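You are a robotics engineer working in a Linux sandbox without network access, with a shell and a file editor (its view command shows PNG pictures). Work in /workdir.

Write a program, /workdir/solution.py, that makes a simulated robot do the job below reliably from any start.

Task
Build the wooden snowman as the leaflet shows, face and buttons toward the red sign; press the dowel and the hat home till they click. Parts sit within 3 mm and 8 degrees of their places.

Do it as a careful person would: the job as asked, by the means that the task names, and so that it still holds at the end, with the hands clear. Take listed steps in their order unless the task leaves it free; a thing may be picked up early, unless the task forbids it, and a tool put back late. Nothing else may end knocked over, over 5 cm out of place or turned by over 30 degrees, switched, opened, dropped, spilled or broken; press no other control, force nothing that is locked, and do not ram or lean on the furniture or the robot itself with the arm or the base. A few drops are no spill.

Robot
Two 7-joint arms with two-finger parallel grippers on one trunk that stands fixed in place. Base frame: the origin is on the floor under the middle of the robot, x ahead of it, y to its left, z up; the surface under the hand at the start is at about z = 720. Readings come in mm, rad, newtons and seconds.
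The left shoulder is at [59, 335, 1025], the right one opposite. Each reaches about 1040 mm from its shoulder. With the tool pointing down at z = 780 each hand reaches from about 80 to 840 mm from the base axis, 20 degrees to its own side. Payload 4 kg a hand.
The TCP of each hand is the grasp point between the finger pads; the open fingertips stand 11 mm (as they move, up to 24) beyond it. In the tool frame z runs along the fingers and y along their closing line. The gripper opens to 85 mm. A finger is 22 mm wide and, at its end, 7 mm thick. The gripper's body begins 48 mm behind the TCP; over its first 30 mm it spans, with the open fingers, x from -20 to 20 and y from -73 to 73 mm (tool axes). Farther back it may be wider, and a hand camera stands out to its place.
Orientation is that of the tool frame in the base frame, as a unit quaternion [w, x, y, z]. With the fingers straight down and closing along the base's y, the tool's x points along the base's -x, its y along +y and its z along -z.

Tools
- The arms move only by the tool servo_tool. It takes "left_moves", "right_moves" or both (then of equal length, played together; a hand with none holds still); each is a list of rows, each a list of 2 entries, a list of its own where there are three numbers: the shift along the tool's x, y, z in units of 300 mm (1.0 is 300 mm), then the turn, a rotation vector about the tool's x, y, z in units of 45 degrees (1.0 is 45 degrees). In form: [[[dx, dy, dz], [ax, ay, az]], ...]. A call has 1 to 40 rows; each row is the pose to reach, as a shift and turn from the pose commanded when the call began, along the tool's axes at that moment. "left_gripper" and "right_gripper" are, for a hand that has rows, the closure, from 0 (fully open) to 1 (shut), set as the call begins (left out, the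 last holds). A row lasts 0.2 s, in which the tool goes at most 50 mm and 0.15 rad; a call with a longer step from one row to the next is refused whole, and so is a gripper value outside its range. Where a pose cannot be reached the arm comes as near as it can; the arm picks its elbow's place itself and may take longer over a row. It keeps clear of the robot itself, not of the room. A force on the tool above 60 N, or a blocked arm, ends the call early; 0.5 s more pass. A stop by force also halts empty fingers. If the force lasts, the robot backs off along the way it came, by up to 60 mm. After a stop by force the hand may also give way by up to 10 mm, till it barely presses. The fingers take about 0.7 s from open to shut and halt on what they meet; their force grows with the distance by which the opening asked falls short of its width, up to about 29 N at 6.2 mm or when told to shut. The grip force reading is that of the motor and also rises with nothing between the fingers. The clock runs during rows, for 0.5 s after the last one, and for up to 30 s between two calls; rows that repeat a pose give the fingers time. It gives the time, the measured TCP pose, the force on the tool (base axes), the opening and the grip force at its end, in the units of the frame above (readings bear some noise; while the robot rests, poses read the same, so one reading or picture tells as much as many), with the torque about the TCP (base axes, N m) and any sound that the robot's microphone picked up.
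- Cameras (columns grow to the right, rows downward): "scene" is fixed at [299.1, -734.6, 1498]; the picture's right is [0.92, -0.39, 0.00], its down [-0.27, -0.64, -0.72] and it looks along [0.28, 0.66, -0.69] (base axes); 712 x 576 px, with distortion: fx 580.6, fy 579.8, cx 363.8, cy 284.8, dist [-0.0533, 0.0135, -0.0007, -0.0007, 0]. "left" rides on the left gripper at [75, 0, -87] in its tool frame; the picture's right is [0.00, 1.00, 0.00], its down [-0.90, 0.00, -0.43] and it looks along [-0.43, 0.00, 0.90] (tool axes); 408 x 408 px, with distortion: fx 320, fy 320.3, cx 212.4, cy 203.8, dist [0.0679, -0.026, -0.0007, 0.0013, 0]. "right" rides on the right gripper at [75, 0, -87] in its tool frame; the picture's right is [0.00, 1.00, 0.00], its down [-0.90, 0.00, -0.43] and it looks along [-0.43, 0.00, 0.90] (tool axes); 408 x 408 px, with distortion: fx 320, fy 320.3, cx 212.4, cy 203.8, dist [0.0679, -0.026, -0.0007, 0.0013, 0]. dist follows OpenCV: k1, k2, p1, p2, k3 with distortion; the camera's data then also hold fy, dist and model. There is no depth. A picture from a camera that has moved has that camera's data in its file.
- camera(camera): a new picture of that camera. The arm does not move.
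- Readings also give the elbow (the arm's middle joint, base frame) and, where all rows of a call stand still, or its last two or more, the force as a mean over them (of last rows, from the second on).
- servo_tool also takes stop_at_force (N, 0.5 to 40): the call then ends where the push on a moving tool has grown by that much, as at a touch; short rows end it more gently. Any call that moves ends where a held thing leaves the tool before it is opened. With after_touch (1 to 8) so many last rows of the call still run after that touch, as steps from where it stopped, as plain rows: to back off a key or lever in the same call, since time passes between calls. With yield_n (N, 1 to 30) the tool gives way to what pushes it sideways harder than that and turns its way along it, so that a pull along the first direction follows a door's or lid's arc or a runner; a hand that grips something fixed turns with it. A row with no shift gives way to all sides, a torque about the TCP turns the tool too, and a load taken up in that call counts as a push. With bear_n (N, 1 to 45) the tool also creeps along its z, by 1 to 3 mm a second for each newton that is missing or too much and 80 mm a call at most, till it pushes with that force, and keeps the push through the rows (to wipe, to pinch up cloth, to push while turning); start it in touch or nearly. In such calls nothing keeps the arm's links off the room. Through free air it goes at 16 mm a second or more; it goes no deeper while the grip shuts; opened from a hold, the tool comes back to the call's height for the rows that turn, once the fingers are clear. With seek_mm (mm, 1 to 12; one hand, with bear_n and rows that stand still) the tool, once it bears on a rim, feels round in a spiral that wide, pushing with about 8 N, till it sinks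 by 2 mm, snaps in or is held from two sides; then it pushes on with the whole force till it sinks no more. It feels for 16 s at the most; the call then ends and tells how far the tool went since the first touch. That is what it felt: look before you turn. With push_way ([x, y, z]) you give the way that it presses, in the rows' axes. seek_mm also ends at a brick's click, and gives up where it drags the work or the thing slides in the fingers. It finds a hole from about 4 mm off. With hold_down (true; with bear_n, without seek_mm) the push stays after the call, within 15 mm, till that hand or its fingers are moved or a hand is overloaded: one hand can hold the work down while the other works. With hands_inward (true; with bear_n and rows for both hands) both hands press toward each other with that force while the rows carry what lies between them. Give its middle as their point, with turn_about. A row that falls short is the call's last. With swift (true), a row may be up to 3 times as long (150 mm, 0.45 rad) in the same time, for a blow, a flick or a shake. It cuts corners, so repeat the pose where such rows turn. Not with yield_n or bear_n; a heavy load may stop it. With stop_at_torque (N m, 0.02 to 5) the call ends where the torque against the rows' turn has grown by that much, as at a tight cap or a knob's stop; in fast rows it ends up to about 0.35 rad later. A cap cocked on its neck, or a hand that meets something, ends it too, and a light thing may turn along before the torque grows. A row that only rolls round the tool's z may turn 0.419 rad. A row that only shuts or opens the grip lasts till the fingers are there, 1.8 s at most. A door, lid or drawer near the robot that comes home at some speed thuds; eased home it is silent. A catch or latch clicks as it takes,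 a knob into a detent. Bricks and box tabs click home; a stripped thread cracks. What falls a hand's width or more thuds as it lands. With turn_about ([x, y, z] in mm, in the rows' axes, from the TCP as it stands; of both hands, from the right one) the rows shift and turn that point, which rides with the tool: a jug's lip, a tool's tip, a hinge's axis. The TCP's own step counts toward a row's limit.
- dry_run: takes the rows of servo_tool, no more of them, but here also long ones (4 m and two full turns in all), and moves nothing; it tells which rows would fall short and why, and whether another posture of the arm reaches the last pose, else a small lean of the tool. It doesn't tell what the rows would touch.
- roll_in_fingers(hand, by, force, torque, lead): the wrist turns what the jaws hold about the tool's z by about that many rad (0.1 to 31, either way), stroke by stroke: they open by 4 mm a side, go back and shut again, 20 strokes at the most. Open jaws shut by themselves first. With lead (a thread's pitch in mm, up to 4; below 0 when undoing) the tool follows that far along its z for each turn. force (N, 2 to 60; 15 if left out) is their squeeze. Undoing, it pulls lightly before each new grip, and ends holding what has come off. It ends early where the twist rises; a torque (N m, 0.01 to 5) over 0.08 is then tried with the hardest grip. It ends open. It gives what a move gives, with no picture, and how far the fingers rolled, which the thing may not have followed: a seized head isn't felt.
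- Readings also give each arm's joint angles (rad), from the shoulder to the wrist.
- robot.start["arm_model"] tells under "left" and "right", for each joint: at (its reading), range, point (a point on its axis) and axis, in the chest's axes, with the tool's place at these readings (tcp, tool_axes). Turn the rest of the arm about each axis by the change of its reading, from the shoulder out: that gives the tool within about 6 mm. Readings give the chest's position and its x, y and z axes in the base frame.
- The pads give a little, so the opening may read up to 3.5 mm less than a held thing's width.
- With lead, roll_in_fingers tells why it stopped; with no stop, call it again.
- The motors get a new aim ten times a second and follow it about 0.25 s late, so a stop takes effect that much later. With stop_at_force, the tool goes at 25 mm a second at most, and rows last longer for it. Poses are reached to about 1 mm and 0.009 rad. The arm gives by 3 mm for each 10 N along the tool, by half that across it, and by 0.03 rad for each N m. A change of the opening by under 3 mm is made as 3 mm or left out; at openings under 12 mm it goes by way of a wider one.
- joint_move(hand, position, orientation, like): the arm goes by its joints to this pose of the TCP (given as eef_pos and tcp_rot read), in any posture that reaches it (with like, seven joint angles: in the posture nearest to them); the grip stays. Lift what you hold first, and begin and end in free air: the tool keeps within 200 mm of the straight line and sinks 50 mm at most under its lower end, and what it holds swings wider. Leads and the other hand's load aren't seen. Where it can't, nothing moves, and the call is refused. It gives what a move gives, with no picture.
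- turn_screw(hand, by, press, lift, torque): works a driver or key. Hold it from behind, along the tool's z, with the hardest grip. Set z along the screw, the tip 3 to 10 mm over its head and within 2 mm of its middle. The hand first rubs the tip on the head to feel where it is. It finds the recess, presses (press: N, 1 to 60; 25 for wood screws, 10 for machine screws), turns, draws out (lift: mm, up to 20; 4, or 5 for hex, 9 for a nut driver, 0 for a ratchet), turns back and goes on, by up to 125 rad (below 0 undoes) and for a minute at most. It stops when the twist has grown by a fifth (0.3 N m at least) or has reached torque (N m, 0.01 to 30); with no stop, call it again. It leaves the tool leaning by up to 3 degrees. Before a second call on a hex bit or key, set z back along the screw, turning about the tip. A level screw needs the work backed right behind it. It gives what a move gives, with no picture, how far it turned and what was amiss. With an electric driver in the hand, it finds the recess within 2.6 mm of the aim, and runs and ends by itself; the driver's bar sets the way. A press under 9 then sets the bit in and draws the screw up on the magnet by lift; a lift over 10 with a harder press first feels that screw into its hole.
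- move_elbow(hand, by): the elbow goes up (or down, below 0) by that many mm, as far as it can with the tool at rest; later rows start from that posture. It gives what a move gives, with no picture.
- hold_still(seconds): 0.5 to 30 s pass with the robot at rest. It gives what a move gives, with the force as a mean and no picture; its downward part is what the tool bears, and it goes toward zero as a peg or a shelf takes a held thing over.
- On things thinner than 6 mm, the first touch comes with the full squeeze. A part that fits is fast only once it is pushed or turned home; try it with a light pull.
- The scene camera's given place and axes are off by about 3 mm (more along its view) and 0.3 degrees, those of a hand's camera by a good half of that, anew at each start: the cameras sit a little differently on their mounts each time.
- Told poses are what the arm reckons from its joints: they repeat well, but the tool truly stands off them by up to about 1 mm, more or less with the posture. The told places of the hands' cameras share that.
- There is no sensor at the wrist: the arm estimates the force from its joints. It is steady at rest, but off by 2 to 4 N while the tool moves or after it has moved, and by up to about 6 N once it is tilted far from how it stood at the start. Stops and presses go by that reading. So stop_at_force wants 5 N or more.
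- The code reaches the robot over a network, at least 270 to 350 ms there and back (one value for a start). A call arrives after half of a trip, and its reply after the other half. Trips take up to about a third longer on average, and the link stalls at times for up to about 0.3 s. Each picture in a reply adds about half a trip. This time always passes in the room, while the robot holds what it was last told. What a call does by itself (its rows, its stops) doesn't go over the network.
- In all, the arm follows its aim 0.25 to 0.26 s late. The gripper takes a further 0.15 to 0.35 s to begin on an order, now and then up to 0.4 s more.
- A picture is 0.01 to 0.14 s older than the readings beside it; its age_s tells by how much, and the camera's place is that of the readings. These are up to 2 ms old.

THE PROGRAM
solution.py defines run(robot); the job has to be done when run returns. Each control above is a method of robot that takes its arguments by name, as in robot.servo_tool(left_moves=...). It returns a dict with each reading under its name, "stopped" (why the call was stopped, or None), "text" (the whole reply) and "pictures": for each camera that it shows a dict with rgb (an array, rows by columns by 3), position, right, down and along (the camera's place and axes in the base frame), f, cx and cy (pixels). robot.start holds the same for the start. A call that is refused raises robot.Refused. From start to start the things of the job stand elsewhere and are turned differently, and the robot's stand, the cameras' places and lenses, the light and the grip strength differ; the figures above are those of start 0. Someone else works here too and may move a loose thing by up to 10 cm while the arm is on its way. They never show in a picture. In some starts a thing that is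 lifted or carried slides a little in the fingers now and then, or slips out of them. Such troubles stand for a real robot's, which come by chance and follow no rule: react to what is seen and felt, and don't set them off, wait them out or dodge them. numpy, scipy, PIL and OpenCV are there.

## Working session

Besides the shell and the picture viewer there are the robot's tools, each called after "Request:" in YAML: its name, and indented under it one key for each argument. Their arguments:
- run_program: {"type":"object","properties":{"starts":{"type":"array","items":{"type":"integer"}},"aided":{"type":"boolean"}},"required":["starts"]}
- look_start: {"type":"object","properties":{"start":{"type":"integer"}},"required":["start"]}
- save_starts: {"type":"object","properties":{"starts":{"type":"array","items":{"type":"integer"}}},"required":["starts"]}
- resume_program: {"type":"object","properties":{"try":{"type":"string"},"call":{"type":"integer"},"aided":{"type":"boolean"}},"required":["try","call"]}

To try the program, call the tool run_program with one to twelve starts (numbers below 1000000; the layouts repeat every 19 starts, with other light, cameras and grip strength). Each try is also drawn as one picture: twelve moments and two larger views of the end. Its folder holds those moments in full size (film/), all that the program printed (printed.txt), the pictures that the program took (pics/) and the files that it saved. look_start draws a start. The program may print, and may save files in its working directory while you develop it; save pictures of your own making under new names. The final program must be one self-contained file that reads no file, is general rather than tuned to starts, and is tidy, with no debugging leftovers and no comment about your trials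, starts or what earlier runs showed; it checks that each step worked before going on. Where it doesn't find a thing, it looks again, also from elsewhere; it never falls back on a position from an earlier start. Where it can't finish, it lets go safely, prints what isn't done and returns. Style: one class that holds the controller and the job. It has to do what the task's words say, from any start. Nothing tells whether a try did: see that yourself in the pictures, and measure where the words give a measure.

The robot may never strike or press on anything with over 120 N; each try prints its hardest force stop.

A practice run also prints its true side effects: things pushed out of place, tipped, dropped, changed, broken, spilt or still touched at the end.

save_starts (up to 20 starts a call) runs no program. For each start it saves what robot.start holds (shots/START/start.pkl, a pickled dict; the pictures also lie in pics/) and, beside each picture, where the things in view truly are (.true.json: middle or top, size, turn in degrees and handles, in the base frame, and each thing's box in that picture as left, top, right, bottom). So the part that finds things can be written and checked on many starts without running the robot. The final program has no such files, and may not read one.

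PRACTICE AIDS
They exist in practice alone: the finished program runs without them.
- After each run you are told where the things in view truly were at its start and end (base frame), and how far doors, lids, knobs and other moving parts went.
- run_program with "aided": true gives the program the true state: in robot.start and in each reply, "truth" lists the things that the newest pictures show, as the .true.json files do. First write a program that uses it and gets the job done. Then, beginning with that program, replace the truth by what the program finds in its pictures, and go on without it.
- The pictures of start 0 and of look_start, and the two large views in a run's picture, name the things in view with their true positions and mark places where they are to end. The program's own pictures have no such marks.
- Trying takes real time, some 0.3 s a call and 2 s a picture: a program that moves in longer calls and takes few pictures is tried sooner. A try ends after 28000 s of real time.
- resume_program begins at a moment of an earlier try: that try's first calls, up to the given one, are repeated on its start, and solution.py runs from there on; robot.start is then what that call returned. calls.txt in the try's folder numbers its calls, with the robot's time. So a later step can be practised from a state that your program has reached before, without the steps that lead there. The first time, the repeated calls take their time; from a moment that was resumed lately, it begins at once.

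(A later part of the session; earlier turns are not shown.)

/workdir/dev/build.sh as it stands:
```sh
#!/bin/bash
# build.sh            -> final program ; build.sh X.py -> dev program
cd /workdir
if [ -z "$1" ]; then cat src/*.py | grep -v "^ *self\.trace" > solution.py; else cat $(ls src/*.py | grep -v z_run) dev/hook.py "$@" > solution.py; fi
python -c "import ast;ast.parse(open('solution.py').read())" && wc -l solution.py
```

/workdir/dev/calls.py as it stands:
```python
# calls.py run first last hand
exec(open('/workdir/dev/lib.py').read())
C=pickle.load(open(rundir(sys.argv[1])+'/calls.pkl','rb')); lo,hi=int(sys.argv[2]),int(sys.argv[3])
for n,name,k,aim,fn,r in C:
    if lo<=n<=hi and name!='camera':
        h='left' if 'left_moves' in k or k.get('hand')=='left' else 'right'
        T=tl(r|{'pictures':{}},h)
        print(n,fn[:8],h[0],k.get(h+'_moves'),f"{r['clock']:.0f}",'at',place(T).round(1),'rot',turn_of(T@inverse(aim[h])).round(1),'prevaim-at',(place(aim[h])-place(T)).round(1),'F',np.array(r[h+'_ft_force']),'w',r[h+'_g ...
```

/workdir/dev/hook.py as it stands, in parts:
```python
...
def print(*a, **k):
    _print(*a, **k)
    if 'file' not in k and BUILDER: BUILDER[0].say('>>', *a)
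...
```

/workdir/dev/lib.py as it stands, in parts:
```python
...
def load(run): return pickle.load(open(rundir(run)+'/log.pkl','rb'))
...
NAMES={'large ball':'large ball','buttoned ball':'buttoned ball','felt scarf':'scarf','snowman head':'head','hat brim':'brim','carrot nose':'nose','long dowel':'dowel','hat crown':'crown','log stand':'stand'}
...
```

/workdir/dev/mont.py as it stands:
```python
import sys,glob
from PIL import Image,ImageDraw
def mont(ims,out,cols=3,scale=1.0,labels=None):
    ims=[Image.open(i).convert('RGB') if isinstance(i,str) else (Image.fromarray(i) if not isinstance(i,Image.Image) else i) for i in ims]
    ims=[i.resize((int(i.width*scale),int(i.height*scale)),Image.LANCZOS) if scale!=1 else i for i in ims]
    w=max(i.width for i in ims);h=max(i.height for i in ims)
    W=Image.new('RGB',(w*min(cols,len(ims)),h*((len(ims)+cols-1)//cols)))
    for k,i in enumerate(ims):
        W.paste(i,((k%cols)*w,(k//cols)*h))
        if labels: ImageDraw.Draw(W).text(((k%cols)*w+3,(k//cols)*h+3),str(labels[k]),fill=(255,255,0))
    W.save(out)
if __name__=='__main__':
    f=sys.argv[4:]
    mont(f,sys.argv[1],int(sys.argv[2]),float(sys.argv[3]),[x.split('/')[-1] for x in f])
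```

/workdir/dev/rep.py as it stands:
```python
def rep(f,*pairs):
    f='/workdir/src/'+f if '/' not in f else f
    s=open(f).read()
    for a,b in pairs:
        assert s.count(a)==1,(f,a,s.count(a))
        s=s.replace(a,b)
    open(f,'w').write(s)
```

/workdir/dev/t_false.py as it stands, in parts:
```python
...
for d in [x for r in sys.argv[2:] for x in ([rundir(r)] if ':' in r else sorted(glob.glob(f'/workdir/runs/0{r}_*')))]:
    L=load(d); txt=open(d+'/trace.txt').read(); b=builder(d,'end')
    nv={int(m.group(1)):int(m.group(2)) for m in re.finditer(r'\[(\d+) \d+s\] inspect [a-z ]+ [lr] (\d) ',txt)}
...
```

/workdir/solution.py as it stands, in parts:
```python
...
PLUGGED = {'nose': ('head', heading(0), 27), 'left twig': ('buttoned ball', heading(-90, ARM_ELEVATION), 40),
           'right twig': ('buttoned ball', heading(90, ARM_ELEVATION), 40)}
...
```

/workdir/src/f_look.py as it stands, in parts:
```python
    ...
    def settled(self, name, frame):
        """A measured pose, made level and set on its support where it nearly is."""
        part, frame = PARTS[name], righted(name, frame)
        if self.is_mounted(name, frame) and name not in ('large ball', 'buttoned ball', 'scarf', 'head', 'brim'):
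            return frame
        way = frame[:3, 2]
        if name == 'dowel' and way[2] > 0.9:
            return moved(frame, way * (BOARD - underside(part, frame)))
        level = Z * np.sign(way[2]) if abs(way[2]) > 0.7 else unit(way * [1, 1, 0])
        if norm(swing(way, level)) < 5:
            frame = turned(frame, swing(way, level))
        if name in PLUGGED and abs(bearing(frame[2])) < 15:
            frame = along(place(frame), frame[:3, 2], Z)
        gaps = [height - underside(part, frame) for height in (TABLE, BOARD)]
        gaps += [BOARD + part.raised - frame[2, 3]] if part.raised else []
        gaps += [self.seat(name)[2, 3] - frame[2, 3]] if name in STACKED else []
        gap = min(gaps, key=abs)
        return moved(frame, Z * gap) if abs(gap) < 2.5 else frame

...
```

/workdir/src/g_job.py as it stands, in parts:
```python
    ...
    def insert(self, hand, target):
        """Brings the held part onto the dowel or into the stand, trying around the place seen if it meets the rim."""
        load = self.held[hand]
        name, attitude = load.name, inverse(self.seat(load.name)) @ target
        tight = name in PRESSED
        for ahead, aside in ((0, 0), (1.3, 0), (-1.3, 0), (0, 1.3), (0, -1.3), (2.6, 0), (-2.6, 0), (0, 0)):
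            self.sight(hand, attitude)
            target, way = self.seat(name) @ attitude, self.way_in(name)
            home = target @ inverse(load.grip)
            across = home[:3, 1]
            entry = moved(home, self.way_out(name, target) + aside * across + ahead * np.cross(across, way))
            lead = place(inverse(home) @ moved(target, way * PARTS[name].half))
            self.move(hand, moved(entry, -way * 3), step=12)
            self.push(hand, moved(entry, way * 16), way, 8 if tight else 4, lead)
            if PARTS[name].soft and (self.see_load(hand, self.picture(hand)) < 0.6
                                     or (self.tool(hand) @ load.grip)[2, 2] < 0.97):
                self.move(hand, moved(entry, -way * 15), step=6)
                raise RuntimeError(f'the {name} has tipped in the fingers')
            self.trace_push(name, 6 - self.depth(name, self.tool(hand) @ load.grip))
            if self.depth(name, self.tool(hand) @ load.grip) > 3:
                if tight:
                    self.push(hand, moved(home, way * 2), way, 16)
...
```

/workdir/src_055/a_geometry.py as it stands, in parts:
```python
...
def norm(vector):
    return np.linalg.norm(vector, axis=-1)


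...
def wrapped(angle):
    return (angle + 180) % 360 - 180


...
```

```bash
cd /workdir && python dev/calls.py 61:228 36 57 | cut -c1-150
```

```text
36 take r 5 79 at [ 665.7 -186.3  891.6] rot [-0.1  0.1  0.1] prevaim-at [-0.6 -0.2 41.1] F [ 0.7 -1.9 -0.2] w 22.0 0.2
37 push r 2 80 at [ 665.9 -186.   886.1] rot [-0.1  0.1  0.1] prevaim-at [-0.3 -0.3  5.6] F [ 0.3 -1.5 -1.1] w 22.0 0.1
38 push r 2 81 at [ 665.7 -186.6  882.7] rot [-0.1 -0.   0.1] prevaim-at [-0.1  0.4  4. ] F [ 0.7 -1.1 -1.4] w 22.0 0.0
39 grip r 2 83 at [ 665.7 -186.4  882.9] rot [-0.1  0.   0.1] prevaim-at [-0.1  0.1  0.1] F [ 0.7 -1.2 -1.4] w 9.9 59.6
40 carry r 6 85 at [ 664.9 -186.1  928.3] rot [0.  0.1 0.1] prevaim-at [  0.7  -0.2 -45.3] F [-0.5 -0.9  0. ] w 9.9 59.7
41 <genexpr r 26 92 at [ 612.4  -76.8 1060.1] rot [ -0.5  -0.1 164.8] prevaim-at [  53.  -109.5 -132.1] F [ 0.7 -0.2 -1.3] w 9.9 59.6
42 <genexpr r 8 94 at [607.3 -66.8 913.1] rot [ 0.2  0.  15.6] prevaim-at [  5.1  -9.9 146.9] F [-0.1 -0.8 -0.3] w 9.9 59.4
44 insert r 3 96 at [594.6 -66.9 913.7] rot [ 0.2  0.  -0.1] prevaim-at [12.7  0.7 -0.8] F [ 0.8 -0.4 -1.1] w 9.9 59.5
45 push r 2 97 at [593.8 -67.4 910.9] rot [ 0.1 -0.1 -0.1] prevaim-at [0.8 0.6 2.6] F [ 1.1 -0.3 -0.8] w 9.9 59.6
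46 push r 2 98 at [594.3 -67.  908.4] rot [ 0.1 -0.1 -0.1] prevaim-at [-0.   0.   2.6] F [ 1.3 -0.7 -0.3] w 9.9 60.0
47 push r 2 99 at [594.3 -67.  906.4] rot [ 0.1 -0.1 -0.1] prevaim-at [0.2 0.2 2.1] F [ 0.6 -0.8 -0.4] w 9.9 59.6
48 push r 2 100 at [594.6 -67.1 903.1] rot [ 0.1 -0.1 -0.1] prevaim-at [-0.1  0.2  2.9] F [ 1.  -0.3 -0.1] w 9.9 59.5
49 push r 2 102 at [594.5 -66.7 901.2] rot [ 0.1 -0.1 -0.1] prevaim-at [-0.1 -0.3  2.3] F [ 0.8 -0.5  0. ] w 9.9 59.5
50 push r 2 103 at [594.1 -67.1 899.6] rot [ 0.2 -0.  -0.1] prevaim-at [0.4 0.2 1.4] F [1.3 0.2 2.1] w 9.9 59.5
51 push r 2 104 at [594.3 -67.  898.7] rot [ 0.1 -0.1 -0.1] prevaim-at [-0.  -0.2 -0.2] F [1.8 0.7 4.6] w 9.9 60.1
52 push r 2 105 at [594.  -66.9 898.4] rot [ 0.2 -0.3 -0.1] prevaim-at [ 0.1 -0.6 -2.4] F [0.9 0.5 7.3] w 9.9 60.4
53 push r 2 107 at [594.1 -67.7 897.8] rot [ 0.5 -0.3 -0.2] prevaim-at [-0.4 -0.2 -4.3] F [1.2 0.5 9.6] w 9.9 59.3
54 push r 2 108 at [594.4 -67.3 897.8] rot [ 0.3 -0.4 -0.1] prevaim-at [-1.1 -1.2 -6.8] F [ 1.1  0.8 -0.7] w 9.9 59.7
55 insert r 4 109 at [594.1 -66.8 910.6] rot [-0.   0.2 -0.1] prevaim-at [  0.3  -0.6 -13. ] F [ 0.7  0.6 -1.1] w 9.9 59.7
56 <genexpr r 2 111 at [606.4 -66.8 910. ] rot [-0.1  0.2 -0.1] prevaim-at [-11.8   0.    0.5] F [-0.2 -0.5 -1.6] w 9.9 59.8
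```

```bash
cd /workdir && python - <<'EOF'
exec(open('/workdir/dev/lib.py').read())
import os
for d in sorted(glob.glob('/workdir/runs/04[1-7]_*')+glob.glob('/workdir/runs/055_*')+glob.glob('/workdir/runs/061_*')):
    if not os.path.exists(d+'/log.pkl'): continue
    last={}; touched=set()
    for e in pickle.load(open(d+'/log.pkl','rb')):
        for t in e['truth'] or []:
            n=t['name']+(str(t['centre'][1]>-50) if 'twig' in t['name'] else '')
            c=np.array(t['centre'],float)
            if n in last and norm(c-last[n][0])>15 and abs(c[2]-last[n][0][2])<7 and c[2]<810 and (NAMES.get(t['name']) or 'twig') not in touched and 'leaflet' not in n:
                print(d[-12:],e['n'],n,(c-last[n][0]),'yaw',wrapped(t['yaw']-last[n][1]),'tilt',t['tilt'])
            last[n]=(c,t['yaw'])
        for l in e['held'].values():
            if l: touched.add('twig' if 'twig' in l['name'] else l['name'])
EOF
```

```text
/041_start36 209 snowman head [-57.  13.   0.] yaw -2.0 tilt 0
/042_start35 240 snowman head [-14. -86.   0.] yaw -28.0 tilt 0
/042_start37 363 hat crown [ 61. -17.   0.] yaw -6.0 tilt 0
/046_start45 140 buttoned ball [ -6. -74.   0.] yaw -1.0 tilt 0
/046_start47 97 large ball [-13.  28.   0.] yaw 0.0 tilt 0
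/047_start52 331 hat crown [-3. 48.  0.] yaw 3.0 tilt 0
/047_start53 222 snowman head [ 23. -20.   0.] yaw -2.0 tilt 180
/047_start66 229 buttoned ball [ 214. -134.    0.] yaw -94.0 tilt 180
/047_start68 381 hat crown [-28. -73.   0.] yaw 2.0 tilt 0
/047_start72 117 large ball [  97. -335.   -6.] yaw -11.0 tilt 0
/047_start72 152 large ball [  19. -115.    0.] yaw -33.0 tilt 180
055_start217 480 twig armTrue [  61. -296.    0.] yaw -5.0 tilt 29
055_start222 194 felt scarf [ -48. -291.    0.] yaw -122.0 tilt 0
055_start223 154 buttoned ball [ 38. -34.   4.] yaw 62.0 tilt 114
055_start223 287 snowman head [82. 32.  0.] yaw 11.0 tilt 0
061_start228 59 log stand [-37.  11.  -1.] yaw 0.0 tilt 0
061_start229 112 large ball [  96. -108.   -1.] yaw -11.0 tilt 78
061_start232 95 large ball [-15.  50.   0.] yaw -6.0 tilt 0
061_start238 250 snowman head [51. 15.  0.] yaw 2.0 tilt 0
061_start242 224 snowman head [-30.  47.   0.] yaw 6.0 tilt 0
```

```bash
cd /workdir && for d in runs/04[1267]_* runs/051_* runs/055_* runs/061_*; do s=$(grep -h "slipped\|cannot see how\|tipped" $d/printed.txt | cut -d: -f1 | tr '\n' ',' ); [ -n "$s" ] && echo -n "${d#runs/}:$s  "; done; echo; ls -d runs/04[1267]_* runs/051_* runs/055_* runs/061_* | wc -l; for r in 46:41 61:224 61:232 55:217; do :; done; grep -B3 "nose slipped" runs/04[1267]_*/trace.txt runs/055_*/trace.txt runs/06[01]_*/trace.txt | sed 's/  */ /g; s#runs/##; s#/trace.txt##' | grep -v "^--" | cut -c1-110
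```

```text
041_start35:nose,  042_start29:buttoned ball,  046_start45:head,nose,  046_start49:dowel,  047_start52:crown,  047_start53:right twig,  047_start66:large ball,buttoned ball,  047_start72:large ball,large ball,  051_start202:dowel,scarf,  051_start203:scarf,  051_start206:scarf,scarf,nose,  051_start208:scarf,  055_start217:nose,left twig,  055_start222:scarf,  055_start223:buttoned ball,  061_start224:nose,right twig,  061_start225:head,  061_start229:large ball,  061_start231:scarf,  061_start232:nose,  
84
041_start35-[332 693s] PLAN nose right cost 30 pick az 1 tilt 5 camaz -179 put az 84 tilt 60 camaz 176 [ 571. 
041_start35-[335 703s] take nose r 1 [499.3 20.1 731.5] az -179.7 tilt 90.0 share 0.97 lead 0.0 err [1.3 1.1 0
041_start35-[342 718s] CALL servo_tool stopped in row 16 (right hand): the held thing left the tool; the comma
041_start35:[342 722s] >> nose: the nose slipped out of the fingers
046_start45-[438 883s] PLAN nose left cost 33 pick az -1 tilt 5 camaz 179 put az -85 tilt 60 camaz -176 [568. 
046_start45-[441 891s] take nose l 1 [499.3 120. 731.5] az 179.3 tilt 90.0 share 0.96 lead 0.0 err [0.3 0. 0.5
046_start45-[448 905s] CALL servo_tool stopped in row 5 (left hand): the held thing left the tool; the command
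046_start45:[448 906s] >> nose: the nose slipped out of the fingers
055_start217-[342 683s] take nose r 1 [534. 204.2 742. ] az -0.1 tilt 90.0 share 1.00 lead 0.0 err [-1. -0.8 0
055_start217-[349 693s] see_load nose r 1 [500.2 80. 757.1] az 0.1 tilt 90.0 share 1.00 lead 0.0 err [ 1.2 -1.
055_start217-[351 695s] CALL servo_tool stopped in row 1 (right hand): the held thing left the tool; the comma
055_start217:[351 696s] >> nose: the nose slipped out of the fingers
060_start217-[9 682s] take nose r 1 [535.6 205.1 742. ] az 0.1 tilt 90.0 share 1.00 lead 0.0 err [0.6 0.1 0. ]
060_start217-[16 693s] see_load nose r 1 [499.9 79.9 756.4] az 89.5 tilt 90.0 share 1.00 lead 0.0 err [ 0.9 -0
060_start217-[18 694s] CALL servo_tool stopped in row 2 (right hand): the held thing left the tool; the comman
060_start217:[18 696s] >> nose: the nose slipped out of the fingers
060_start217-[354 1461s] PLAN nose left cost 33 pick az 60 tilt 5 camaz -120 put az -87 tilt 60 camaz -179 [56
060_start217-[357 1469s] take nose l 1 [603.1 99.1 731.5] az 59.7 tilt 90.0 share 0.99 lead 0.0 err [ 1.1 0.1 
060_start217-[362 1475s] CALL servo_tool stopped in row 4 (left hand): the held thing left the tool; the comma
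060_start217:[362 1477s] >> nose: the nose slipped out of the fingers
061_start224-[406 834s] PLAN nose right cost 33 pick az -0 tilt 5 camaz 180 put az 85 tilt 60 camaz 177 [568. 
061_start224-[410 844s] take nose r 1 [498.4 120.2 731.5] az 180.0 tilt 90.0 share 0.96 lead 0.0 err [-0.6 0.2
061_start224-[416 852s] CALL servo_tool stopped in row 17 (right hand): the held thing left the tool; the comm
061_start224:[416 857s] >> nose: the nose slipped out of the fingers
061_start232-[440 849s] see_host stand r 1 [ 645.8 -114.6 735.8] az 179.9 tilt 0.0 share 1.00 lead 0.0 err [-0
061_start232-[440 849s] see_host head r 1 [ 645.9 -114.4 854. ] az 179.7 tilt 0.3 share 0.95 lead 0.0 err [-0.
061_start232-[441 849s] CALL servo_tool stopped in row 5 (right hand): the held thing left the tool; the comma
061_start232:[441 851s] >> nose: the nose slipped out of the fingers
```

```bash
cd /workdir && python - <<'EOF'
exec(open('/workdir/dev/rep.py').read())
rep('g_job.py',
("((0, 0), (1.3, 0), (-1.3, 0), (0, 1.3), (0, -1.3), (2.6, 0), (-2.6, 0), (0, 0))","((0, 0), (-1.3, 0), (1.3, 0), (0, 1.3), (0, -1.3), (-2.6, 0), (2.6, 0), (0, 0))"),
("way, 8 if tight else 4, lead)","way, {'dowel': 16, 'crown': 8}.get(name, 4), lead)"))
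EOF
sed -n '/def insert/,/does not go in/p' src/g_job.py; dev/tr.sh 61 238 "left twig" | cut -c1-140 | head -14;  dev/tr.sh 61 231 scarf | sed -n '9,11p' | cut -c1-140; python dev/calls.py 61:231 209 219 | cut -c1-150
```

```text
    def insert(self, hand, target):
        """Brings the held part onto the dowel or into the stand, trying around the place seen if it meets the rim."""
        load = self.held[hand]
        name, attitude = load.name, inverse(self.seat(load.name)) @ target
        tight = name in PRESSED
        for ahead, aside in ((0, 0), (-1.3, 0), (1.3, 0), (0, 1.3), (0, -1.3), (-2.6, 0), (2.6, 0), (0, 0)):
            self.sight(hand, attitude)
            target, way = self.seat(name) @ attitude, self.way_in(name)
            home = target @ inverse(load.grip)
            across = home[:3, 1]
            entry = moved(home, self.way_out(name, target) + aside * across + ahead * np.cross(across, way))
            lead = place(inverse(home) @ moved(target, way * PARTS[name].half))
            self.move(hand, moved(entry, -way * 3), step=12)
            self.push(hand, moved(entry, way * 16), way, {'dowel': 16, 'crown': 8}.get(name, 4), lead)
            if PARTS[name].soft and (self.see_load(hand, self.picture(hand)) < 0.6
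                                     or (self.tool(hand) @ load.grip)[2, 2] < 0.97):
                self.move(hand, moved(entry, -way * 15), step=6)
                raise RuntimeError(f'the {name} has tipped in the fingers')
            self.trace_push(name, 6 - self.depth(name, self.tool(hand) @ load.grip))
            if self.depth(name, self.tool(hand) @ load.grip) > 3:
                if tight:
                    self.push(hand, moved(home, way * 2), way, 16)
                else:
                    self.move(hand, moved(home, -way * min(7, (place(home) - place(entry)) @ way - 16)), step=6)
                    self.push(hand, home, way, 3, step=4)
                self.trace_push(name, -self.depth(name, self.tool(hand) @ load.grip))
                if self.depth(name, self.tool(hand) @ load.grip) > 7:
                    return
            self.move(hand, entry, step=6)
        raise RuntimeError(f'the {name} does not go in')
[467 962s] === STEP left twig
[470 968s] inspect left twig l 1 [563.8 297.2 742.7] az -76.1 tilt 88.9 s0.85 err [-1.2 0.2 0.7] yaw -0.3 tt 0
[472 972s] inspect left twig l 2 [563.8 295.7 739.2] az 152.4 tilt 90.1 s0.82 err [-1.2 -1.3 -2.8] yaw -0.2 tt 0
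[472 972s] PLAN left twig left cost 24 pick az -90 tilt 62 camaz -90 put az -90 tilt 37 camaz -90 [646. -30. 828.] yaw -90 grip [-8. 0. 22.8
[476 987s] take left twig l 1 [565.2 294.9 739.2] az 89.9 tilt 90.0 s0.89 err [0.2 -2.1 -2.8] yaw -0.1 tt 0
[482 999s] >> left twig: the fingers missed the left twig
[487 1008s] inspect left twig l 1 [564.4 296.3 740.9] az 67.9 tilt 91.1 s0.75 err [-0.6 -0.7 -1.1] yaw 0.3 tt 0
[489 1012s] inspect left twig l 2 [564.7 296.6 741.8] az 13.8 tilt 90.1 s0.79 err [-0.3 -0.4 -0.2] yaw -0.1 tt 0
[489 1012s] PLAN left twig left cost 49 pick az -90 tilt 62 camaz -90 put az -90 tilt 37 camaz -90 [646. -29. 828.] yaw -90 grip [-8. 0. 22.
[493 1022s] take left twig l 1 [565. 296.7 742.] az 90.0 tilt 90.0 s0.91 err [0. -0.3 -0.] yaw -0.0 tt 0
[500 1036s] see_load left twig l 1 [633.7 -5.2 837.5] az -89.4 tilt 65.1 s0.84 err [-0.3 -0.2 -0.5] yaw 0.6 tt 25
[500 1036s] see_host stand l 1 [646.2 -65.6 736.] az -179.8 tilt 0.0 s0.97 err [0.2 -0.6 0.] yaw 0.2 tt 0
[500 1036s] see_host buttoned ball l 1 [646.4 -64.8 811.] az 175.9 tilt 0.4 s0.99 err [-0.6 -0.8 0.] yaw 0.9 tt 0
[505 1050s] see_load left twig r 1 [651.1 -4.3 839.6] az -93.9 tilt 64.8 s1.00 err [0.1 0.7 -0.4] yaw 0.8 tt 25
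[205 427s] PLAN scarf right cost 28 pick az 167 tilt 0 camaz 180 put az 5 tilt 0 camaz 5 [644. -115. 834.] yaw -180 grip [-0. -0. 19.6]
[209 437s] take scarf r 1 [540.2 19.8 730.] az -4.7 tilt 0.0 s0.90 err [4.2 1.8 -0.] yaw -0.7 tt 0
[218 454s] see_load scarf r 1 [631.2 -90.8 920.5] az 179.4 tilt 1.6 s0.14 err [120.2 -28.8 190.5] yaw -175.6 tt 0
210 take r 5 440 at [540.2  21.  758.4] rot [-0. -0.  0.] prevaim-at [ 0.5  0.1 41.1] F [-0.5  0.5 -0.5] w 56.0 0.0
211 push r 2 441 at [540.6  20.1 753.5] rot [-0. -0.  0.] prevaim-at [-0.1  0.4  5. ] F [-0.4  0.7 -0.8] w 56.0 0.2
212 push r 2 442 at [540.5  20.2 749.1] rot [-0. -0.  0.] prevaim-at [ 0.3 -0.2  4.4] F [-0.4  1.4 -1. ] w 56.0 0.0
213 grip r 2 444 at [540.6  20.2 749.2] rot [ 0. -0.  0.] prevaim-at [ 0.1 -0.1  0.1] F [-0.4  1.3 -1. ] w 36.0 0.0
214 grip r 2 445 at [540.6  20.2 749.2] rot [ 0. -0.  0.] prevaim-at [ 0.1 -0.1  0.1] F [-0.4  1.5 -0.9] w 36.0 0.1
215 carry r 4 447 at [540.9  20.4 774.6] rot [ 0. -0.  0.] prevaim-at [ -0.2  -0.3 -25.3] F [ 1.1  1.  -1.1] w 36.0 0.0
216 <genexpr r 20 452 at [621.9 -81.4 925.5] rot [  -0.2   -0.2 -158.7] prevaim-at [ -81.2  101.5 -151.2] F [-0.9  1.3 -0.9] w 36.0 0.0
217 <genexpr r 3 454 at [630.7 -91.3 941.3] rot [  0.1   0.  -16. ] prevaim-at [ -8.4  10.  -15.3] F [ 0.4  2.1 -0.7] w 36.0 0.0
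219 <genexpr r 9 457 at [539.6  20.6 774.1] rot [ 0.1  0.  54.4] prevaim-at [  90.8 -112.1  167.1] F [-1.   1.  -0.6] w 36.0 0.1
```

```bash
cd /workdir && python - <<'EOF'
exec(open('/workdir/dev/lib.py').read())
for d in sorted(glob.glob('/workdir/runs/061_*')+glob.glob('/workdir/runs/055_*')):
    C=pickle.load(open(d+'/calls.pkl','rb')); out=[]
    for i,(n,name,k,aim,fn,r) in enumerate(C[:-3]):
        h='left' if 'left_moves' in k else 'right'
        if fn=='grip' and C[i+1][4]!='grip' and 17<r[h+'_gripper_width']<36.9 and r[h+'_finger_force']<45:
            out.append(f"w{r[h+'_gripper_width']:.0f}:"+'/'.join(f"{c[5][h+'_finger_force']:.0f}" for c in C[i:i+5] if h+'_finger_force' in c[5]))
    print(d[-7:],' '.join(out))
EOF
```

```text
tart212 w36:1/2/2/1 w29:40/41/41/41
tart213 w36:2/2/2/2 w29:38/38/39/39
tart214 w36:1/1/1/2
tart215 w36:2/2/1/2
tart216 w36:2/2/2/2
tart217 w36:1/2/2/2 w29:43/44/44/44
tart218 w36:1/2/2/1
tart219 w36:1/2/2/2
tart220 w36:2/2/2/1 w29:39/39/39/39
tart221 w36:2/2/1/2 w36:1/1/0/0/0 w29:40/40/40/40
tart222 w36:2/2/0/0 w36:1/1/1/1
tart223 w36:1/2/1/2 w20:1/1/0/0/0
tart224 w36:2/2/2/2
tart225 w36:2/2/1/2 w29:42/42/42/42
tart226 w36:2/2/2/2 w29:28/28/28/28
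tart227 w36:1/1/1/1
tart228 w36:1/1/2/1
tart229 w36:2/2/1/2 w29:38/38/38/38
tart230 w36:2/1/1/1
tart231 w35:2/1/1/1 w36:0/0/0/0 w36:1/1/1/2 w36:1/2/0/0/0 w29:37/37/37/37
tart232 w36:2/6/2/2 w36:1/2/1/2 w29:35/34/35/35
tart238 w36:1/1/1/1 w36:2/1/0/0/0 w29:44/45/45/45
tart241 w36:2/2/1/2 w36:2/1/1/1 w29:40/39/40/40
tart242 w36:1/1/1/1 w29:29/28/29/29
```

```bash
cd /workdir && python - <<'EOF'
exec(open('/workdir/dev/rep.py').read())
rep('f_look.py',("if abs(gap) < 2.5 else frame","if abs(gap) < (3.5 if name in PLUGGED else 2.5) else frame"))
EOF
dev/build.sh && awk 'length>120' solution.py | head -3; python -m pyflakes solution.py 2>/dev/null | head; grep -c trace solution.py; cp solution.py dev/final_062.py; rm -rf src_062; cp -r src src_062
```

```text
2013 solution.py
0
```

Request:
run_program:
  starts: [233,234,235,236,237,239,240,243,244,245,246,247]

```text
start 233: the program ran to its end; ended at 1452 s after 686 calls; force stops 0; side effects: none; picture: runs/062_start233/film.png
truly, at the start (base frame, mm): large ball middle [810.0, 264.0, 743.0], turned -13.0 degrees; buttoned ball middle [482.0, -224.0, 745.0], turned -154.0 degrees; felt scarf middle [434.0, 329.0, 730.0], turned 45.0 degrees; snowman head middle [479.0, 104.0, 742.0], turned -127.0 degrees; hat brim middle [655.0, -285.0, 737.0], turned -90.0 degrees; carrot nose middle [535.0, 205.0, 742.0], turned 180.0 degrees; twig arm middle [515.0, 297.0, 742.0], turned 90.0 degrees; twig arm middle [525.0, -397.0, 742.0], turned -90.0 degrees; long dowel middle [665.0, -185.0, 804.0], turned 180.0 degrees; hat crown middle [668.0, -395.0, 739.0], turned -151.0 degrees; log stand middle [595.0, -65.0, 743.0], turned -90.0 degrees; snowman project board middle [575.0, -65.0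, 738.0], turned -90.0 degrees; snowman leaflet middle [868.0, -130.0, 853.0], turned -96.0 degrees
truly, at the end (base frame, mm): large ball middle [595.0, -64.0, 769.0], turned -73.0 degrees; buttoned ball middle [594.0, -63.0, 811.0], turned -91.0 degrees; felt scarf middle [598.0, -61.0, 834.0], turned -91.0 degrees; snowman head middle [594.0, -63.0, 854.0], turned -88.0 degrees; hat brim middle [594.0, -63.0, 872.0], turned 152.0 degrees; carrot nose middle [567.0, -64.0, 854.0], turned -178.0 degrees; twig arm middle [595.0, -26.0, 828.0], turned 89.0 degrees; twig arm middle [594.0, -100.0, 828.0], turned -90.0 degrees; hat crown middle [594.0, -63.0, 888.0], turned -151.0 degrees
The snowman is built.

start 234: the program ran to its end; ended at 1686 s after 761 calls; force stops 0; side effects: none; picture: runs/062_start234/film.png
truly, at the start (base frame, mm): large ball middle [702.0, 187.0, 749.0], turned -85.0 degrees; buttoned ball middle [448.0, -333.0, 745.0], turned -81.0 degrees; felt scarf middle [460.0, 438.0, 730.0], turned -95.0 degrees; snowman head middle [490.0, 221.0, 742.0], turned 102.0 degrees; hat brim middle [655.0, -185.0, 737.0], turned -90.0 degrees; carrot nose middle [535.0, 305.0, 742.0], turned 180.0 degrees; twig arm middle [515.0, 397.0, 742.0], turned 90.0 degrees; twig arm middle [525.0, -297.0, 742.0], turned -90.0 degrees; long dowel middle [665.0, -85.0, 804.0], turned 180.0 degrees; hat crown middle [618.0, -346.0, 739.0], turned -45.0 degrees; log stand middle [595.0, 35.0, 743.0], turned -90.0 degrees; snowman project board middle [575.0, 35.0, 738.0], turned -90.0 degrees
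truly, at the end (base frame, mm): large ball middle [595.0, 35.0, 769.0], turned -57.0 degrees; buttoned ball middle [595.0, 36.0, 811.0], turned -91.0 degrees; felt scarf middle [599.0, 38.0, 834.0], turned -91.0 degrees; snowman head middle [595.0, 37.0, 854.0], turned -89.0 degrees; hat brim middle [595.0, 37.0, 872.0], turned 150.0 degrees; carrot nose middle [568.0, 36.0, 854.0], turned -180.0 degrees; twig arm middle [595.0, 73.0, 828.0], turned 89.0 degrees; twig arm middle [594.0, -1.0, 828.0], turned -91.0 degrees; hat crown middle [595.0, 37.0, 888.0], turned 166.0 degrees
large ball: there is no free way to the snowman with the large ball
The snowman is built.

start 235: the program ran to its end; ended at 1706 s after 772 calls; force stops 0; side effects: none; picture: runs/062_start235/film.png
truly, at the start (base frame, mm): large ball middle [696.0, 105.0, 749.0], turned 43.0 degrees; buttoned ball middle [496.0, -204.0, 745.0], turned 94.0 degrees; felt scarf middle [494.0, 243.0, 730.0], turned -62.0 degrees; snowman head middle [507.0, 94.0, 742.0], turned 75.0 degrees; hat brim middle [655.0, -235.0, 737.0], turned -90.0 degrees; carrot nose middle [535.0, 255.0, 742.0], turned 180.0 degrees; twig arm middle [515.0, 347.0, 742.0], turned 90.0 degrees; twig arm middle [525.0, -347.0, 742.0], turned -90.0 degrees; long dowel middle [665.0, -135.0, 804.0], turned 180.0 degrees; hat crown middle [583.0, -358.0, 739.0], turned -100.0 degrees; log stand middle [595.0, -15.0, 743.0], turned -90.0 degrees; snowman project board middle [575.0, -15.0, 738.0], turned -90.0 degrees
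truly, at the end (base frame, mm): large ball middle [595.0, -14.0, 769.0], turned -77.0 degrees; buttoned ball middle [595.0, -14.0, 811.0], turned -90.0 degrees; felt scarf middle [600.0, -12.0, 834.0], turned -90.0 degrees; snowman head middle [595.0, -14.0, 854.0], turned -90.0 degrees; hat brim middle [595.0, -15.0, 872.0], turned 1.0 degrees; carrot nose middle [568.0, -15.0, 854.0], turned -180.0 degrees; twig arm middle [595.0, 22.0, 828.0], turned 90.0 degrees; twig arm middle [595.0, -51.0, 827.0], turned -90.0 degrees; hat crown middle [595.0, -15.0, 888.0], turned 79.0 degrees
The snowman is built.

start 236: the program ran to its end; ended at 1344 s after 646 calls; force stops 0; side effects: none; picture: runs/062_start236/film.png
truly, at the start (base frame, mm): large ball middle [616.0, 158.0, 749.0], turned 70.0 degrees; buttoned ball middle [586.0, -317.0, 745.0], turned 147.0 degrees; felt scarf middle [546.0, 300.0, 730.0], turned -92.0 degrees; snowman head middle [433.0, -216.0, 742.0], turned -113.0 degrees; hat brim middle [655.0, -285.0, 737.0], turned -90.0 degrees; carrot nose middle [535.0, 205.0, 742.0], turned 180.0 degrees; twig arm middle [515.0, 297.0, 742.0], turned 90.0 degrees; twig arm middle [525.0, -397.0, 742.0], turned -90.0 degrees; long dowel middle [665.0, -185.0, 804.0], turned 180.0 degrees; hat crown middle [631.0, -396.0, 739.0], turned -169.0 degrees; log stand middle [595.0, -65.0, 743.0], turned -90.0 degrees; snowman project board middle [575.0, -65.0, 738.0], turned -90.0 degrees
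truly, at the end (base frame, mm): large ball middle [595.0, -64.0, 769.0], turned 155.0 degrees; buttoned ball middle [596.0, -64.0, 811.0], turned -92.0 degrees; felt scarf middle [600.0, -62.0, 834.0], turned -92.0 degrees; snowman head middle [596.0, -64.0, 854.0], turned -92.0 degrees; hat brim middle [596.0, -64.0, 872.0], turned 176.0 degrees; carrot nose middle [568.0, -63.0, 854.0], turned 178.0 degrees; twig arm middle [597.0, -27.0, 828.0], turned 87.0 degrees; twig arm middle [594.0, -101.0, 828.0], turned -92.0 degrees; hat crown middle [596.0, -64.0, 888.0], turned -78.0 degrees
nose: the fingers missed the nose
The snowman is built.

start 237: the program ran to its end; ended at 1467 s after 698 calls; force stops 0; side effects: none; picture: runs/062_start237/film.png
truly, at the start (base frame, mm): large ball middle [695.0, -111.0, 749.0], turned -166.0 degrees; buttoned ball middle [433.0, -198.0, 745.0], turned -52.0 degrees; felt scarf middle [646.0, 294.0, 730.0], turned 123.0 degrees; snowman head middle [525.0, 51.0, 742.0], turned -54.0 degrees; hat brim middle [655.0, -285.0, 737.0], turned -90.0 degrees; carrot nose middle [535.0, 205.0, 742.0], turned 180.0 degrees; twig arm middle [515.0, 297.0, 742.0], turned 90.0 degrees; twig arm middle [525.0, -397.0, 742.0], turned -90.0 degrees; long dowel middle [665.0, -185.0, 804.0], turned 180.0 degrees; hat crown middle [639.0, -431.0, 739.0], turned 27.0 degrees; log stand middle [595.0, -65.0, 743.0], turned -90.0 degrees; snowman project board middle [575.0, -65.0, 738.0], turned -90.0 degrees; snowman leaflet middle [859.0, -136.0, 853.0], turned -92.0 degrees
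truly, at the end (base frame, mm): large ball middle [595.0, -65.0, 769.0], turned 76.0 degrees; buttoned ball middle [595.0, -63.0, 811.0], turned -89.0 degrees; felt scarf middle [599.0, -61.0, 834.0], turned -89.0 degrees; snowman head middle [595.0, -63.0, 854.0], turned -90.0 degrees; hat brim middle [595.0, -64.0, 872.0], turned 29.0 degrees; carrot nose middle [568.0, -64.0, 854.0], turned -178.0 degrees; twig arm middle [594.0, -27.0, 828.0], turned 91.0 degrees; twig arm middle [595.0, -100.0, 828.0], turned -89.0 degrees; hat crown middle [595.0, -63.0, 888.0], turned -2.0 degrees
The snowman is built.

start 239: the program ran to its end; ended at 849 s after 360 calls; force stops 0; side effects: none; picture: runs/062_start239/film.png
truly, at the start (base frame, mm): large ball middle [782.0, 270.0, 743.0], turned 124.0 degrees; buttoned ball middle [448.0, -374.0, 745.0], turned 144.0 degrees; felt scarf middle [472.0, 290.0, 730.0], turned 123.0 degrees; snowman head middle [368.0, 158.0, 736.0], turned -81.0 degrees; hat brim middle [655.0, -285.0, 737.0], turned -90.0 degrees; carrot nose middle [535.0, 205.0, 742.0], turned 180.0 degrees; twig arm middle [515.0, 297.0, 742.0], turned 90.0 degrees; twig arm middle [525.0, -397.0, 742.0], turned -90.0 degrees; long dowel middle [665.0, -185.0, 804.0], turned 180.0 degrees; hat crown middle [593.0, -370.0, 739.0], turned -24.0 degrees; log stand middle [595.0, -65.0, 743.0], turned -90.0 degrees; snowman project board middle [575.0, -65.0, 738.0], turned -90.0 degrees; snowman leaflet middle [850.0, -26.0, 853.0], turned -91.0 degrees
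truly, at the end (base frame, mm): large ball middle [864.0, 251.0, 743.0], turned 121.0 degrees; buttoned ball middle [448.0, -374.0, 745.0], turned 144.0 degrees; felt scarf middle [472.0, 290.0, 730.0], turned 123.0 degrees; snowman head middle [368.0, 158.0, 736.0], turned -81.0 degrees; hat brim middle [655.0, -285.0, 737.0], turned -90.0 degrees; carrot nose middle [535.0, 205.0, 742.0], turned 180.0 degrees; twig arm middle [515.0, 297.0, 742.0], turned 90.0 degrees; twig arm middle [525.0, -397.0, 742.0], turned -90.0 degrees; long dowel middle [595.0, -65.0, 810.0], turned 0.0 degrees; hat crown middle [593.0, -370.0, 739.0], turned -24.0 degrees
large ball: cannot make out how the large ball lies
large ball: cannot make out how the large ball lies
large ball: cannot make out how the large ball lies
large ball: cannot make out how the large ball lies
large ball: cannot make out how the large ball lies
large ball: cannot make out how the large ball lies
large ball: cannot make out how the large ball lies
large ball: cannot make out how the large ball lies
large ball: cannot make out how the large ball lies
large ball: cannot make out how the large ball lies
large ball: cannot make out how the large ball lies
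large ball: cannot make out how the large ball lies
Not done: large ball, buttoned ball, scarf, head, brim, crown, nose, left twig, right twig

start 240: the program ran to its end; ended at 1323 s after 627 calls; force stops 0; side effects: none; picture: runs/062_start240/film.png
truly, at the start (base frame, mm): large ball middle [620.0, 38.0, 749.0], turned 47.0 degrees; buttoned ball middle [472.0, -452.0, 745.0], turned 18.0 degrees; felt scarf middle [455.0, 219.0, 730.0], turned 145.0 degrees; snowman head middle [509.0, 18.0, 742.0], turned 30.0 degrees; hat brim middle [655.0, -335.0, 737.0], turned -90.0 degrees; carrot nose middle [535.0, 155.0, 742.0], turned 180.0 degrees; twig arm middle [515.0, 247.0, 742.0], turned 90.0 degrees; twig arm middle [525.0, -447.0, 742.0], turned -90.0 degrees; long dowel middle [665.0, -235.0, 804.0], turned 180.0 degrees; hat crown middle [628.0, -447.0, 739.0], turned 52.0 degrees; log stand middle [595.0, -115.0, 743.0], turned -90.0 degrees; snowman project board middle [575.0, -115.0, 738.0], turned -90.0 degrees; snowman leaflet middle [864.0, -157.0, 853.0], turned -89.0 degrees
truly, at the end (base frame, mm): large ball middle [595.0, -114.0, 769.0], turned 165.0 degrees; buttoned ball middle [595.0, -114.0, 811.0], turned -92.0 degrees; felt scarf middle [600.0, -112.0, 834.0], turned -92.0 degrees; snowman head middle [596.0, -114.0, 854.0], turned -92.0 degrees; hat brim middle [595.0, -114.0, 872.0], turned -62.0 degrees; carrot nose middle [568.0, -114.0, 854.0], turned 179.0 degrees; twig arm middle [597.0, -78.0, 828.0], turned 88.0 degrees; twig arm middle [595.0, -151.0, 828.0], turned -91.0 degrees; hat crown middle [595.0, -114.0, 888.0], turned 171.0 degrees; snowman project board middle [575.0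, -115.0, 738.0], turned -90.0 degrees; log stand middle [595.0, -115.0, 743.0], turned -90.0 degrees
The snowman is built.

start 243: the program ran to its end; ended at 1462 s after 689 calls; force stops 0; side effects: none; picture: runs/062_start243/film.png
truly, at the start (base frame, mm): large ball middle [647.0, 185.0, 749.0], turned -19.0 degrees; buttoned ball middle [566.0, -180.0, 745.0], turned -157.0 degrees; felt scarf middle [420.0, 322.0, 728.0], turned -43.0 degrees; snowman head middle [365.0, 238.0, 736.0], turned 7.0 degrees; hat brim middle [655.0, -235.0, 737.0], turned -90.0 degrees; carrot nose middle [535.0, 255.0, 742.0], turned 180.0 degrees; twig arm middle [515.0, 347.0, 742.0], turned 90.0 degrees; twig arm middle [525.0, -347.0, 742.0], turned -90.0 degrees; long dowel middle [665.0, -135.0, 804.0], turned 180.0 degrees; hat crown middle [664.0, -398.0, 739.0], turned -166.0 degrees; log stand middle [595.0, -15.0, 743.0], turned -90.0 degrees; snowman project board middle [575.0, -15.0, 738.0], turned -90.0 degrees; snowman leaflet middle [862.0, -54.0, 853.0], turned -84.0 degrees
truly, at the end (base frame, mm): large ball middle [595.0, -15.0, 769.0], turned -22.0 degrees; buttoned ball middle [595.0, -16.0, 811.0], turned -90.0 degrees; felt scarf middle [600.0, -14.0, 834.0], turned -90.0 degrees; snowman head middle [595.0, -16.0, 854.0], turned -90.0 degrees; hat brim middle [595.0, -16.0, 872.0], turned -59.0 degrees; carrot nose middle [568.0, -16.0, 854.0], turned 180.0 degrees; twig arm middle [595.0, 21.0, 828.0], turned 90.0 degrees; twig arm middle [596.0, -53.0, 828.0], turned -89.0 degrees; hat crown middle [596.0, -15.0, 888.0], turned -115.0 degrees
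crown: cannot see how the crown sits in the fingers
The snowman is built.

start 244: the program ran to its end; ended at 1582 s after 756 calls; force stops 0; side effects: none; picture: runs/062_start244/film.png
truly, at the start (base frame, mm): large ball middle [697.0, 123.0, 749.0], turned -78.0 degrees; buttoned ball middle [440.0, -86.0, 745.0], turned -94.0 degrees; felt scarf middle [422.0, 218.0, 729.0], turned 101.0 degrees; snowman head middle [496.0, 18.0, 742.0], turned -93.0 degrees; hat brim middle [655.0, -335.0, 737.0], turned -90.0 degrees; carrot nose middle [535.0, 155.0, 742.0], turned 180.0 degrees; twig arm middle [515.0, 247.0, 742.0], turned 90.0 degrees; twig arm middle [525.0, -447.0, 742.0], turned -90.0 degrees; long dowel middle [665.0, -235.0, 804.0], turned 180.0 degrees; hat crown middle [590.0, -388.0, 739.0], turned -54.0 degrees; log stand middle [595.0, -115.0, 743.0], turned -90.0 degrees; snowman project board middle [575.0, -115.0, 738.0], turned -90.0 degrees
truly, at the end (base frame, mm): large ball middle [596.0, -115.0, 769.0], turned -46.0 degrees; buttoned ball middle [595.0, -114.0, 811.0], turned -89.0 degrees; felt scarf middle [601.0, -113.0, 834.0], turned -94.0 degrees; snowman head middle [596.0, -114.0, 854.0], turned -91.0 degrees; hat brim middle [596.0, -114.0, 872.0], turned 66.0 degrees; carrot nose middle [569.0, -114.0, 854.0], turned 179.0 degrees; twig arm middle [595.0, -78.0, 828.0], turned 91.0 degrees; twig arm middle [596.0, -151.0, 828.0], turned -89.0 degrees; hat crown middle [596.0, -114.0, 888.0], turned 154.0 degrees; log stand middle [595.0, -115.0, 743.0], turned -90.0 degrees; snowman project board middle [575.0, -115.0, 738.0], turned -90.0 degrees
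scarf: the scarf has tipped in the fingers
The snowman is built.

start 245: the program ran to its end; ended at 1594 s after 787 calls; force stops 0; side effects: none; picture: runs/062_start245/film.png
truly, at the start (base frame, mm): large ball middle [702.0, -72.0, 749.0], turned -114.0 degrees; buttoned ball middle [462.0, -367.0, 745.0], turned 74.0 degrees; felt scarf middle [697.0, 199.0, 730.0], turned 97.0 degrees; snowman head middle [543.0, 133.0, 742.0], turned 84.0 degrees; hat brim middle [655.0, -285.0, 737.0], turned -90.0 degrees; carrot nose middle [535.0, 205.0, 742.0], turned 180.0 degrees; twig arm middle [515.0, 297.0, 742.0], turned 90.0 degrees; twig arm middle [525.0, -397.0, 742.0], turned -90.0 degrees; long dowel middle [665.0, -185.0, 804.0], turned -180.0 degrees; hat crown middle [617.0, -349.0, 739.0], turned -146.0 degrees; log stand middle [595.0, -65.0, 743.0], turned -90.0 degrees; snowman project board middle [575.0, -65.0, 738.0], turned -90.0 degrees
truly, at the end (base frame, mm): large ball middle [596.0, -67.0, 770.0], turned 125.0 degrees; buttoned ball middle [597.0, -68.0, 812.0], turned -89.0 degrees; felt scarf middle [601.0, -67.0, 835.0], turned -89.0 degrees; snowman head middle [597.0, -70.0, 854.0], turned -89.0 degrees; hat brim middle [596.0, -71.0, 873.0], turned 57.0 degrees; carrot nose middle [574.0, -42.0, 751.0], turned 178.0 degrees; twig arm middle [525.0, -397.0, 742.0], turned -90.0 degrees; hat crown middle [596.0, -71.0, 888.0], turned -85.0 degrees
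head: the head slipped out of the fingers
nose: the nose slipped out of the fingers
nose: the nose slipped out of the fingers
nose: the nose slipped out of the fingers
nose: the nose does not go in
nose: the nose slipped out of the fingers
nose: cannot see how the nose sits in the fingers
nose: the nose slipped out of the fingers
nose: there is no free way to the snowman with the nose
Not done: nose, left twig, right twig

start 246: the program ran to its end; ended at 1737 s after 775 calls; force stops 0; side effects: none; picture: runs/062_start246/film.png
truly, at the start (base frame, mm): large ball middle [752.0, 124.0, 749.0], turned 6.0 degrees; buttoned ball middle [533.0, -310.0, 745.0], turned 66.0 degrees; felt scarf middle [527.0, 147.0, 730.0], turned 65.0 degrees; snowman head middle [609.0, -264.0, 742.0], turned 109.0 degrees; hat brim middle [705.0, -335.0, 737.0], turned -90.0 degrees; carrot nose middle [585.0, 155.0, 742.0], turned 180.0 degrees; twig arm middle [565.0, 247.0, 742.0], turned 90.0 degrees; twig arm middle [575.0, -447.0, 742.0], turned -90.0 degrees; long dowel middle [715.0, -235.0, 804.0], turned 180.0 degrees; hat crown middle [677.0, -496.0, 739.0], turned -30.0 degrees; log stand middle [645.0, -115.0, 743.0], turned -90.0 degrees; snowman project board middle [625.0, -115.0, 738.0], turned -90.0 degrees
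truly, at the end (base frame, mm): large ball middle [644.0, -114.0, 769.0], turned 65.0 degrees; buttoned ball middle [644.0, -114.0, 811.0], turned -90.0 degrees; felt scarf middle [648.0, -111.0, 834.0], turned -90.0 degrees; snowman head middle [643.0, -114.0, 854.0], turned -90.0 degrees; hat brim middle [644.0, -114.0, 872.0], turned 149.0 degrees; carrot nose middle [616.0, -114.0, 854.0], turned 180.0 degrees; twig arm middle [644.0, -77.0, 828.0], turned 90.0 degrees; twig arm middle [643.0, -150.0, 828.0], turned -91.0 degrees; hat crown middle [643.0, -114.0, 888.0], turned 32.0 degrees
The snowman is built.

start 247: the program ran to its end; ended at 1351 s after 619 calls; force stops 0; side effects: none; picture: runs/062_start247/film.png
truly, at the start (base frame, mm): large ball middle [694.0, 38.0, 749.0], turned -54.0 degrees; buttoned ball middle [582.0, -268.0, 745.0], turned 175.0 degrees; felt scarf middle [468.0, 360.0, 730.0], turned 104.0 degrees; snowman head middle [505.0, 144.0, 742.0], turned -152.0 degrees; hat brim middle [655.0, -285.0, 737.0], turned -90.0 degrees; carrot nose middle [535.0, 205.0, 742.0], turned 180.0 degrees; twig arm middle [515.0, 297.0, 742.0], turned 90.0 degrees; twig arm middle [525.0, -397.0, 742.0], turned -90.0 degrees; long dowel middle [665.0, -185.0, 804.0], turned -180.0 degrees; hat crown middle [599.0, -403.0, 739.0], turned -66.0 degrees; log stand middle [595.0, -65.0, 743.0], turned -90.0 degrees; snowman project board middle [575.0, -65.0, 738.0], turned -90.0 degrees
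truly, at the end (base frame, mm): large ball middle [595.0, -64.0, 769.0], turned 7.0 degrees; buttoned ball middle [596.0, -64.0, 811.0], turned -89.0 degrees; felt scarf middle [600.0, -61.0, 834.0], turned -89.0 degrees; snowman head middle [596.0, -64.0, 854.0], turned -89.0 degrees; hat brim middle [595.0, -63.0, 872.0], turned 61.0 degrees; carrot nose middle [568.0, -65.0, 854.0], turned -179.0 degrees; twig arm middle [595.0, -27.0, 828.0], turned 92.0 degrees; twig arm middle [596.0, -101.0, 828.0], turned -89.0 degrees; hat crown middle [596.0, -64.0, 888.0], turned 24.0 degrees
The snowman is built.
```

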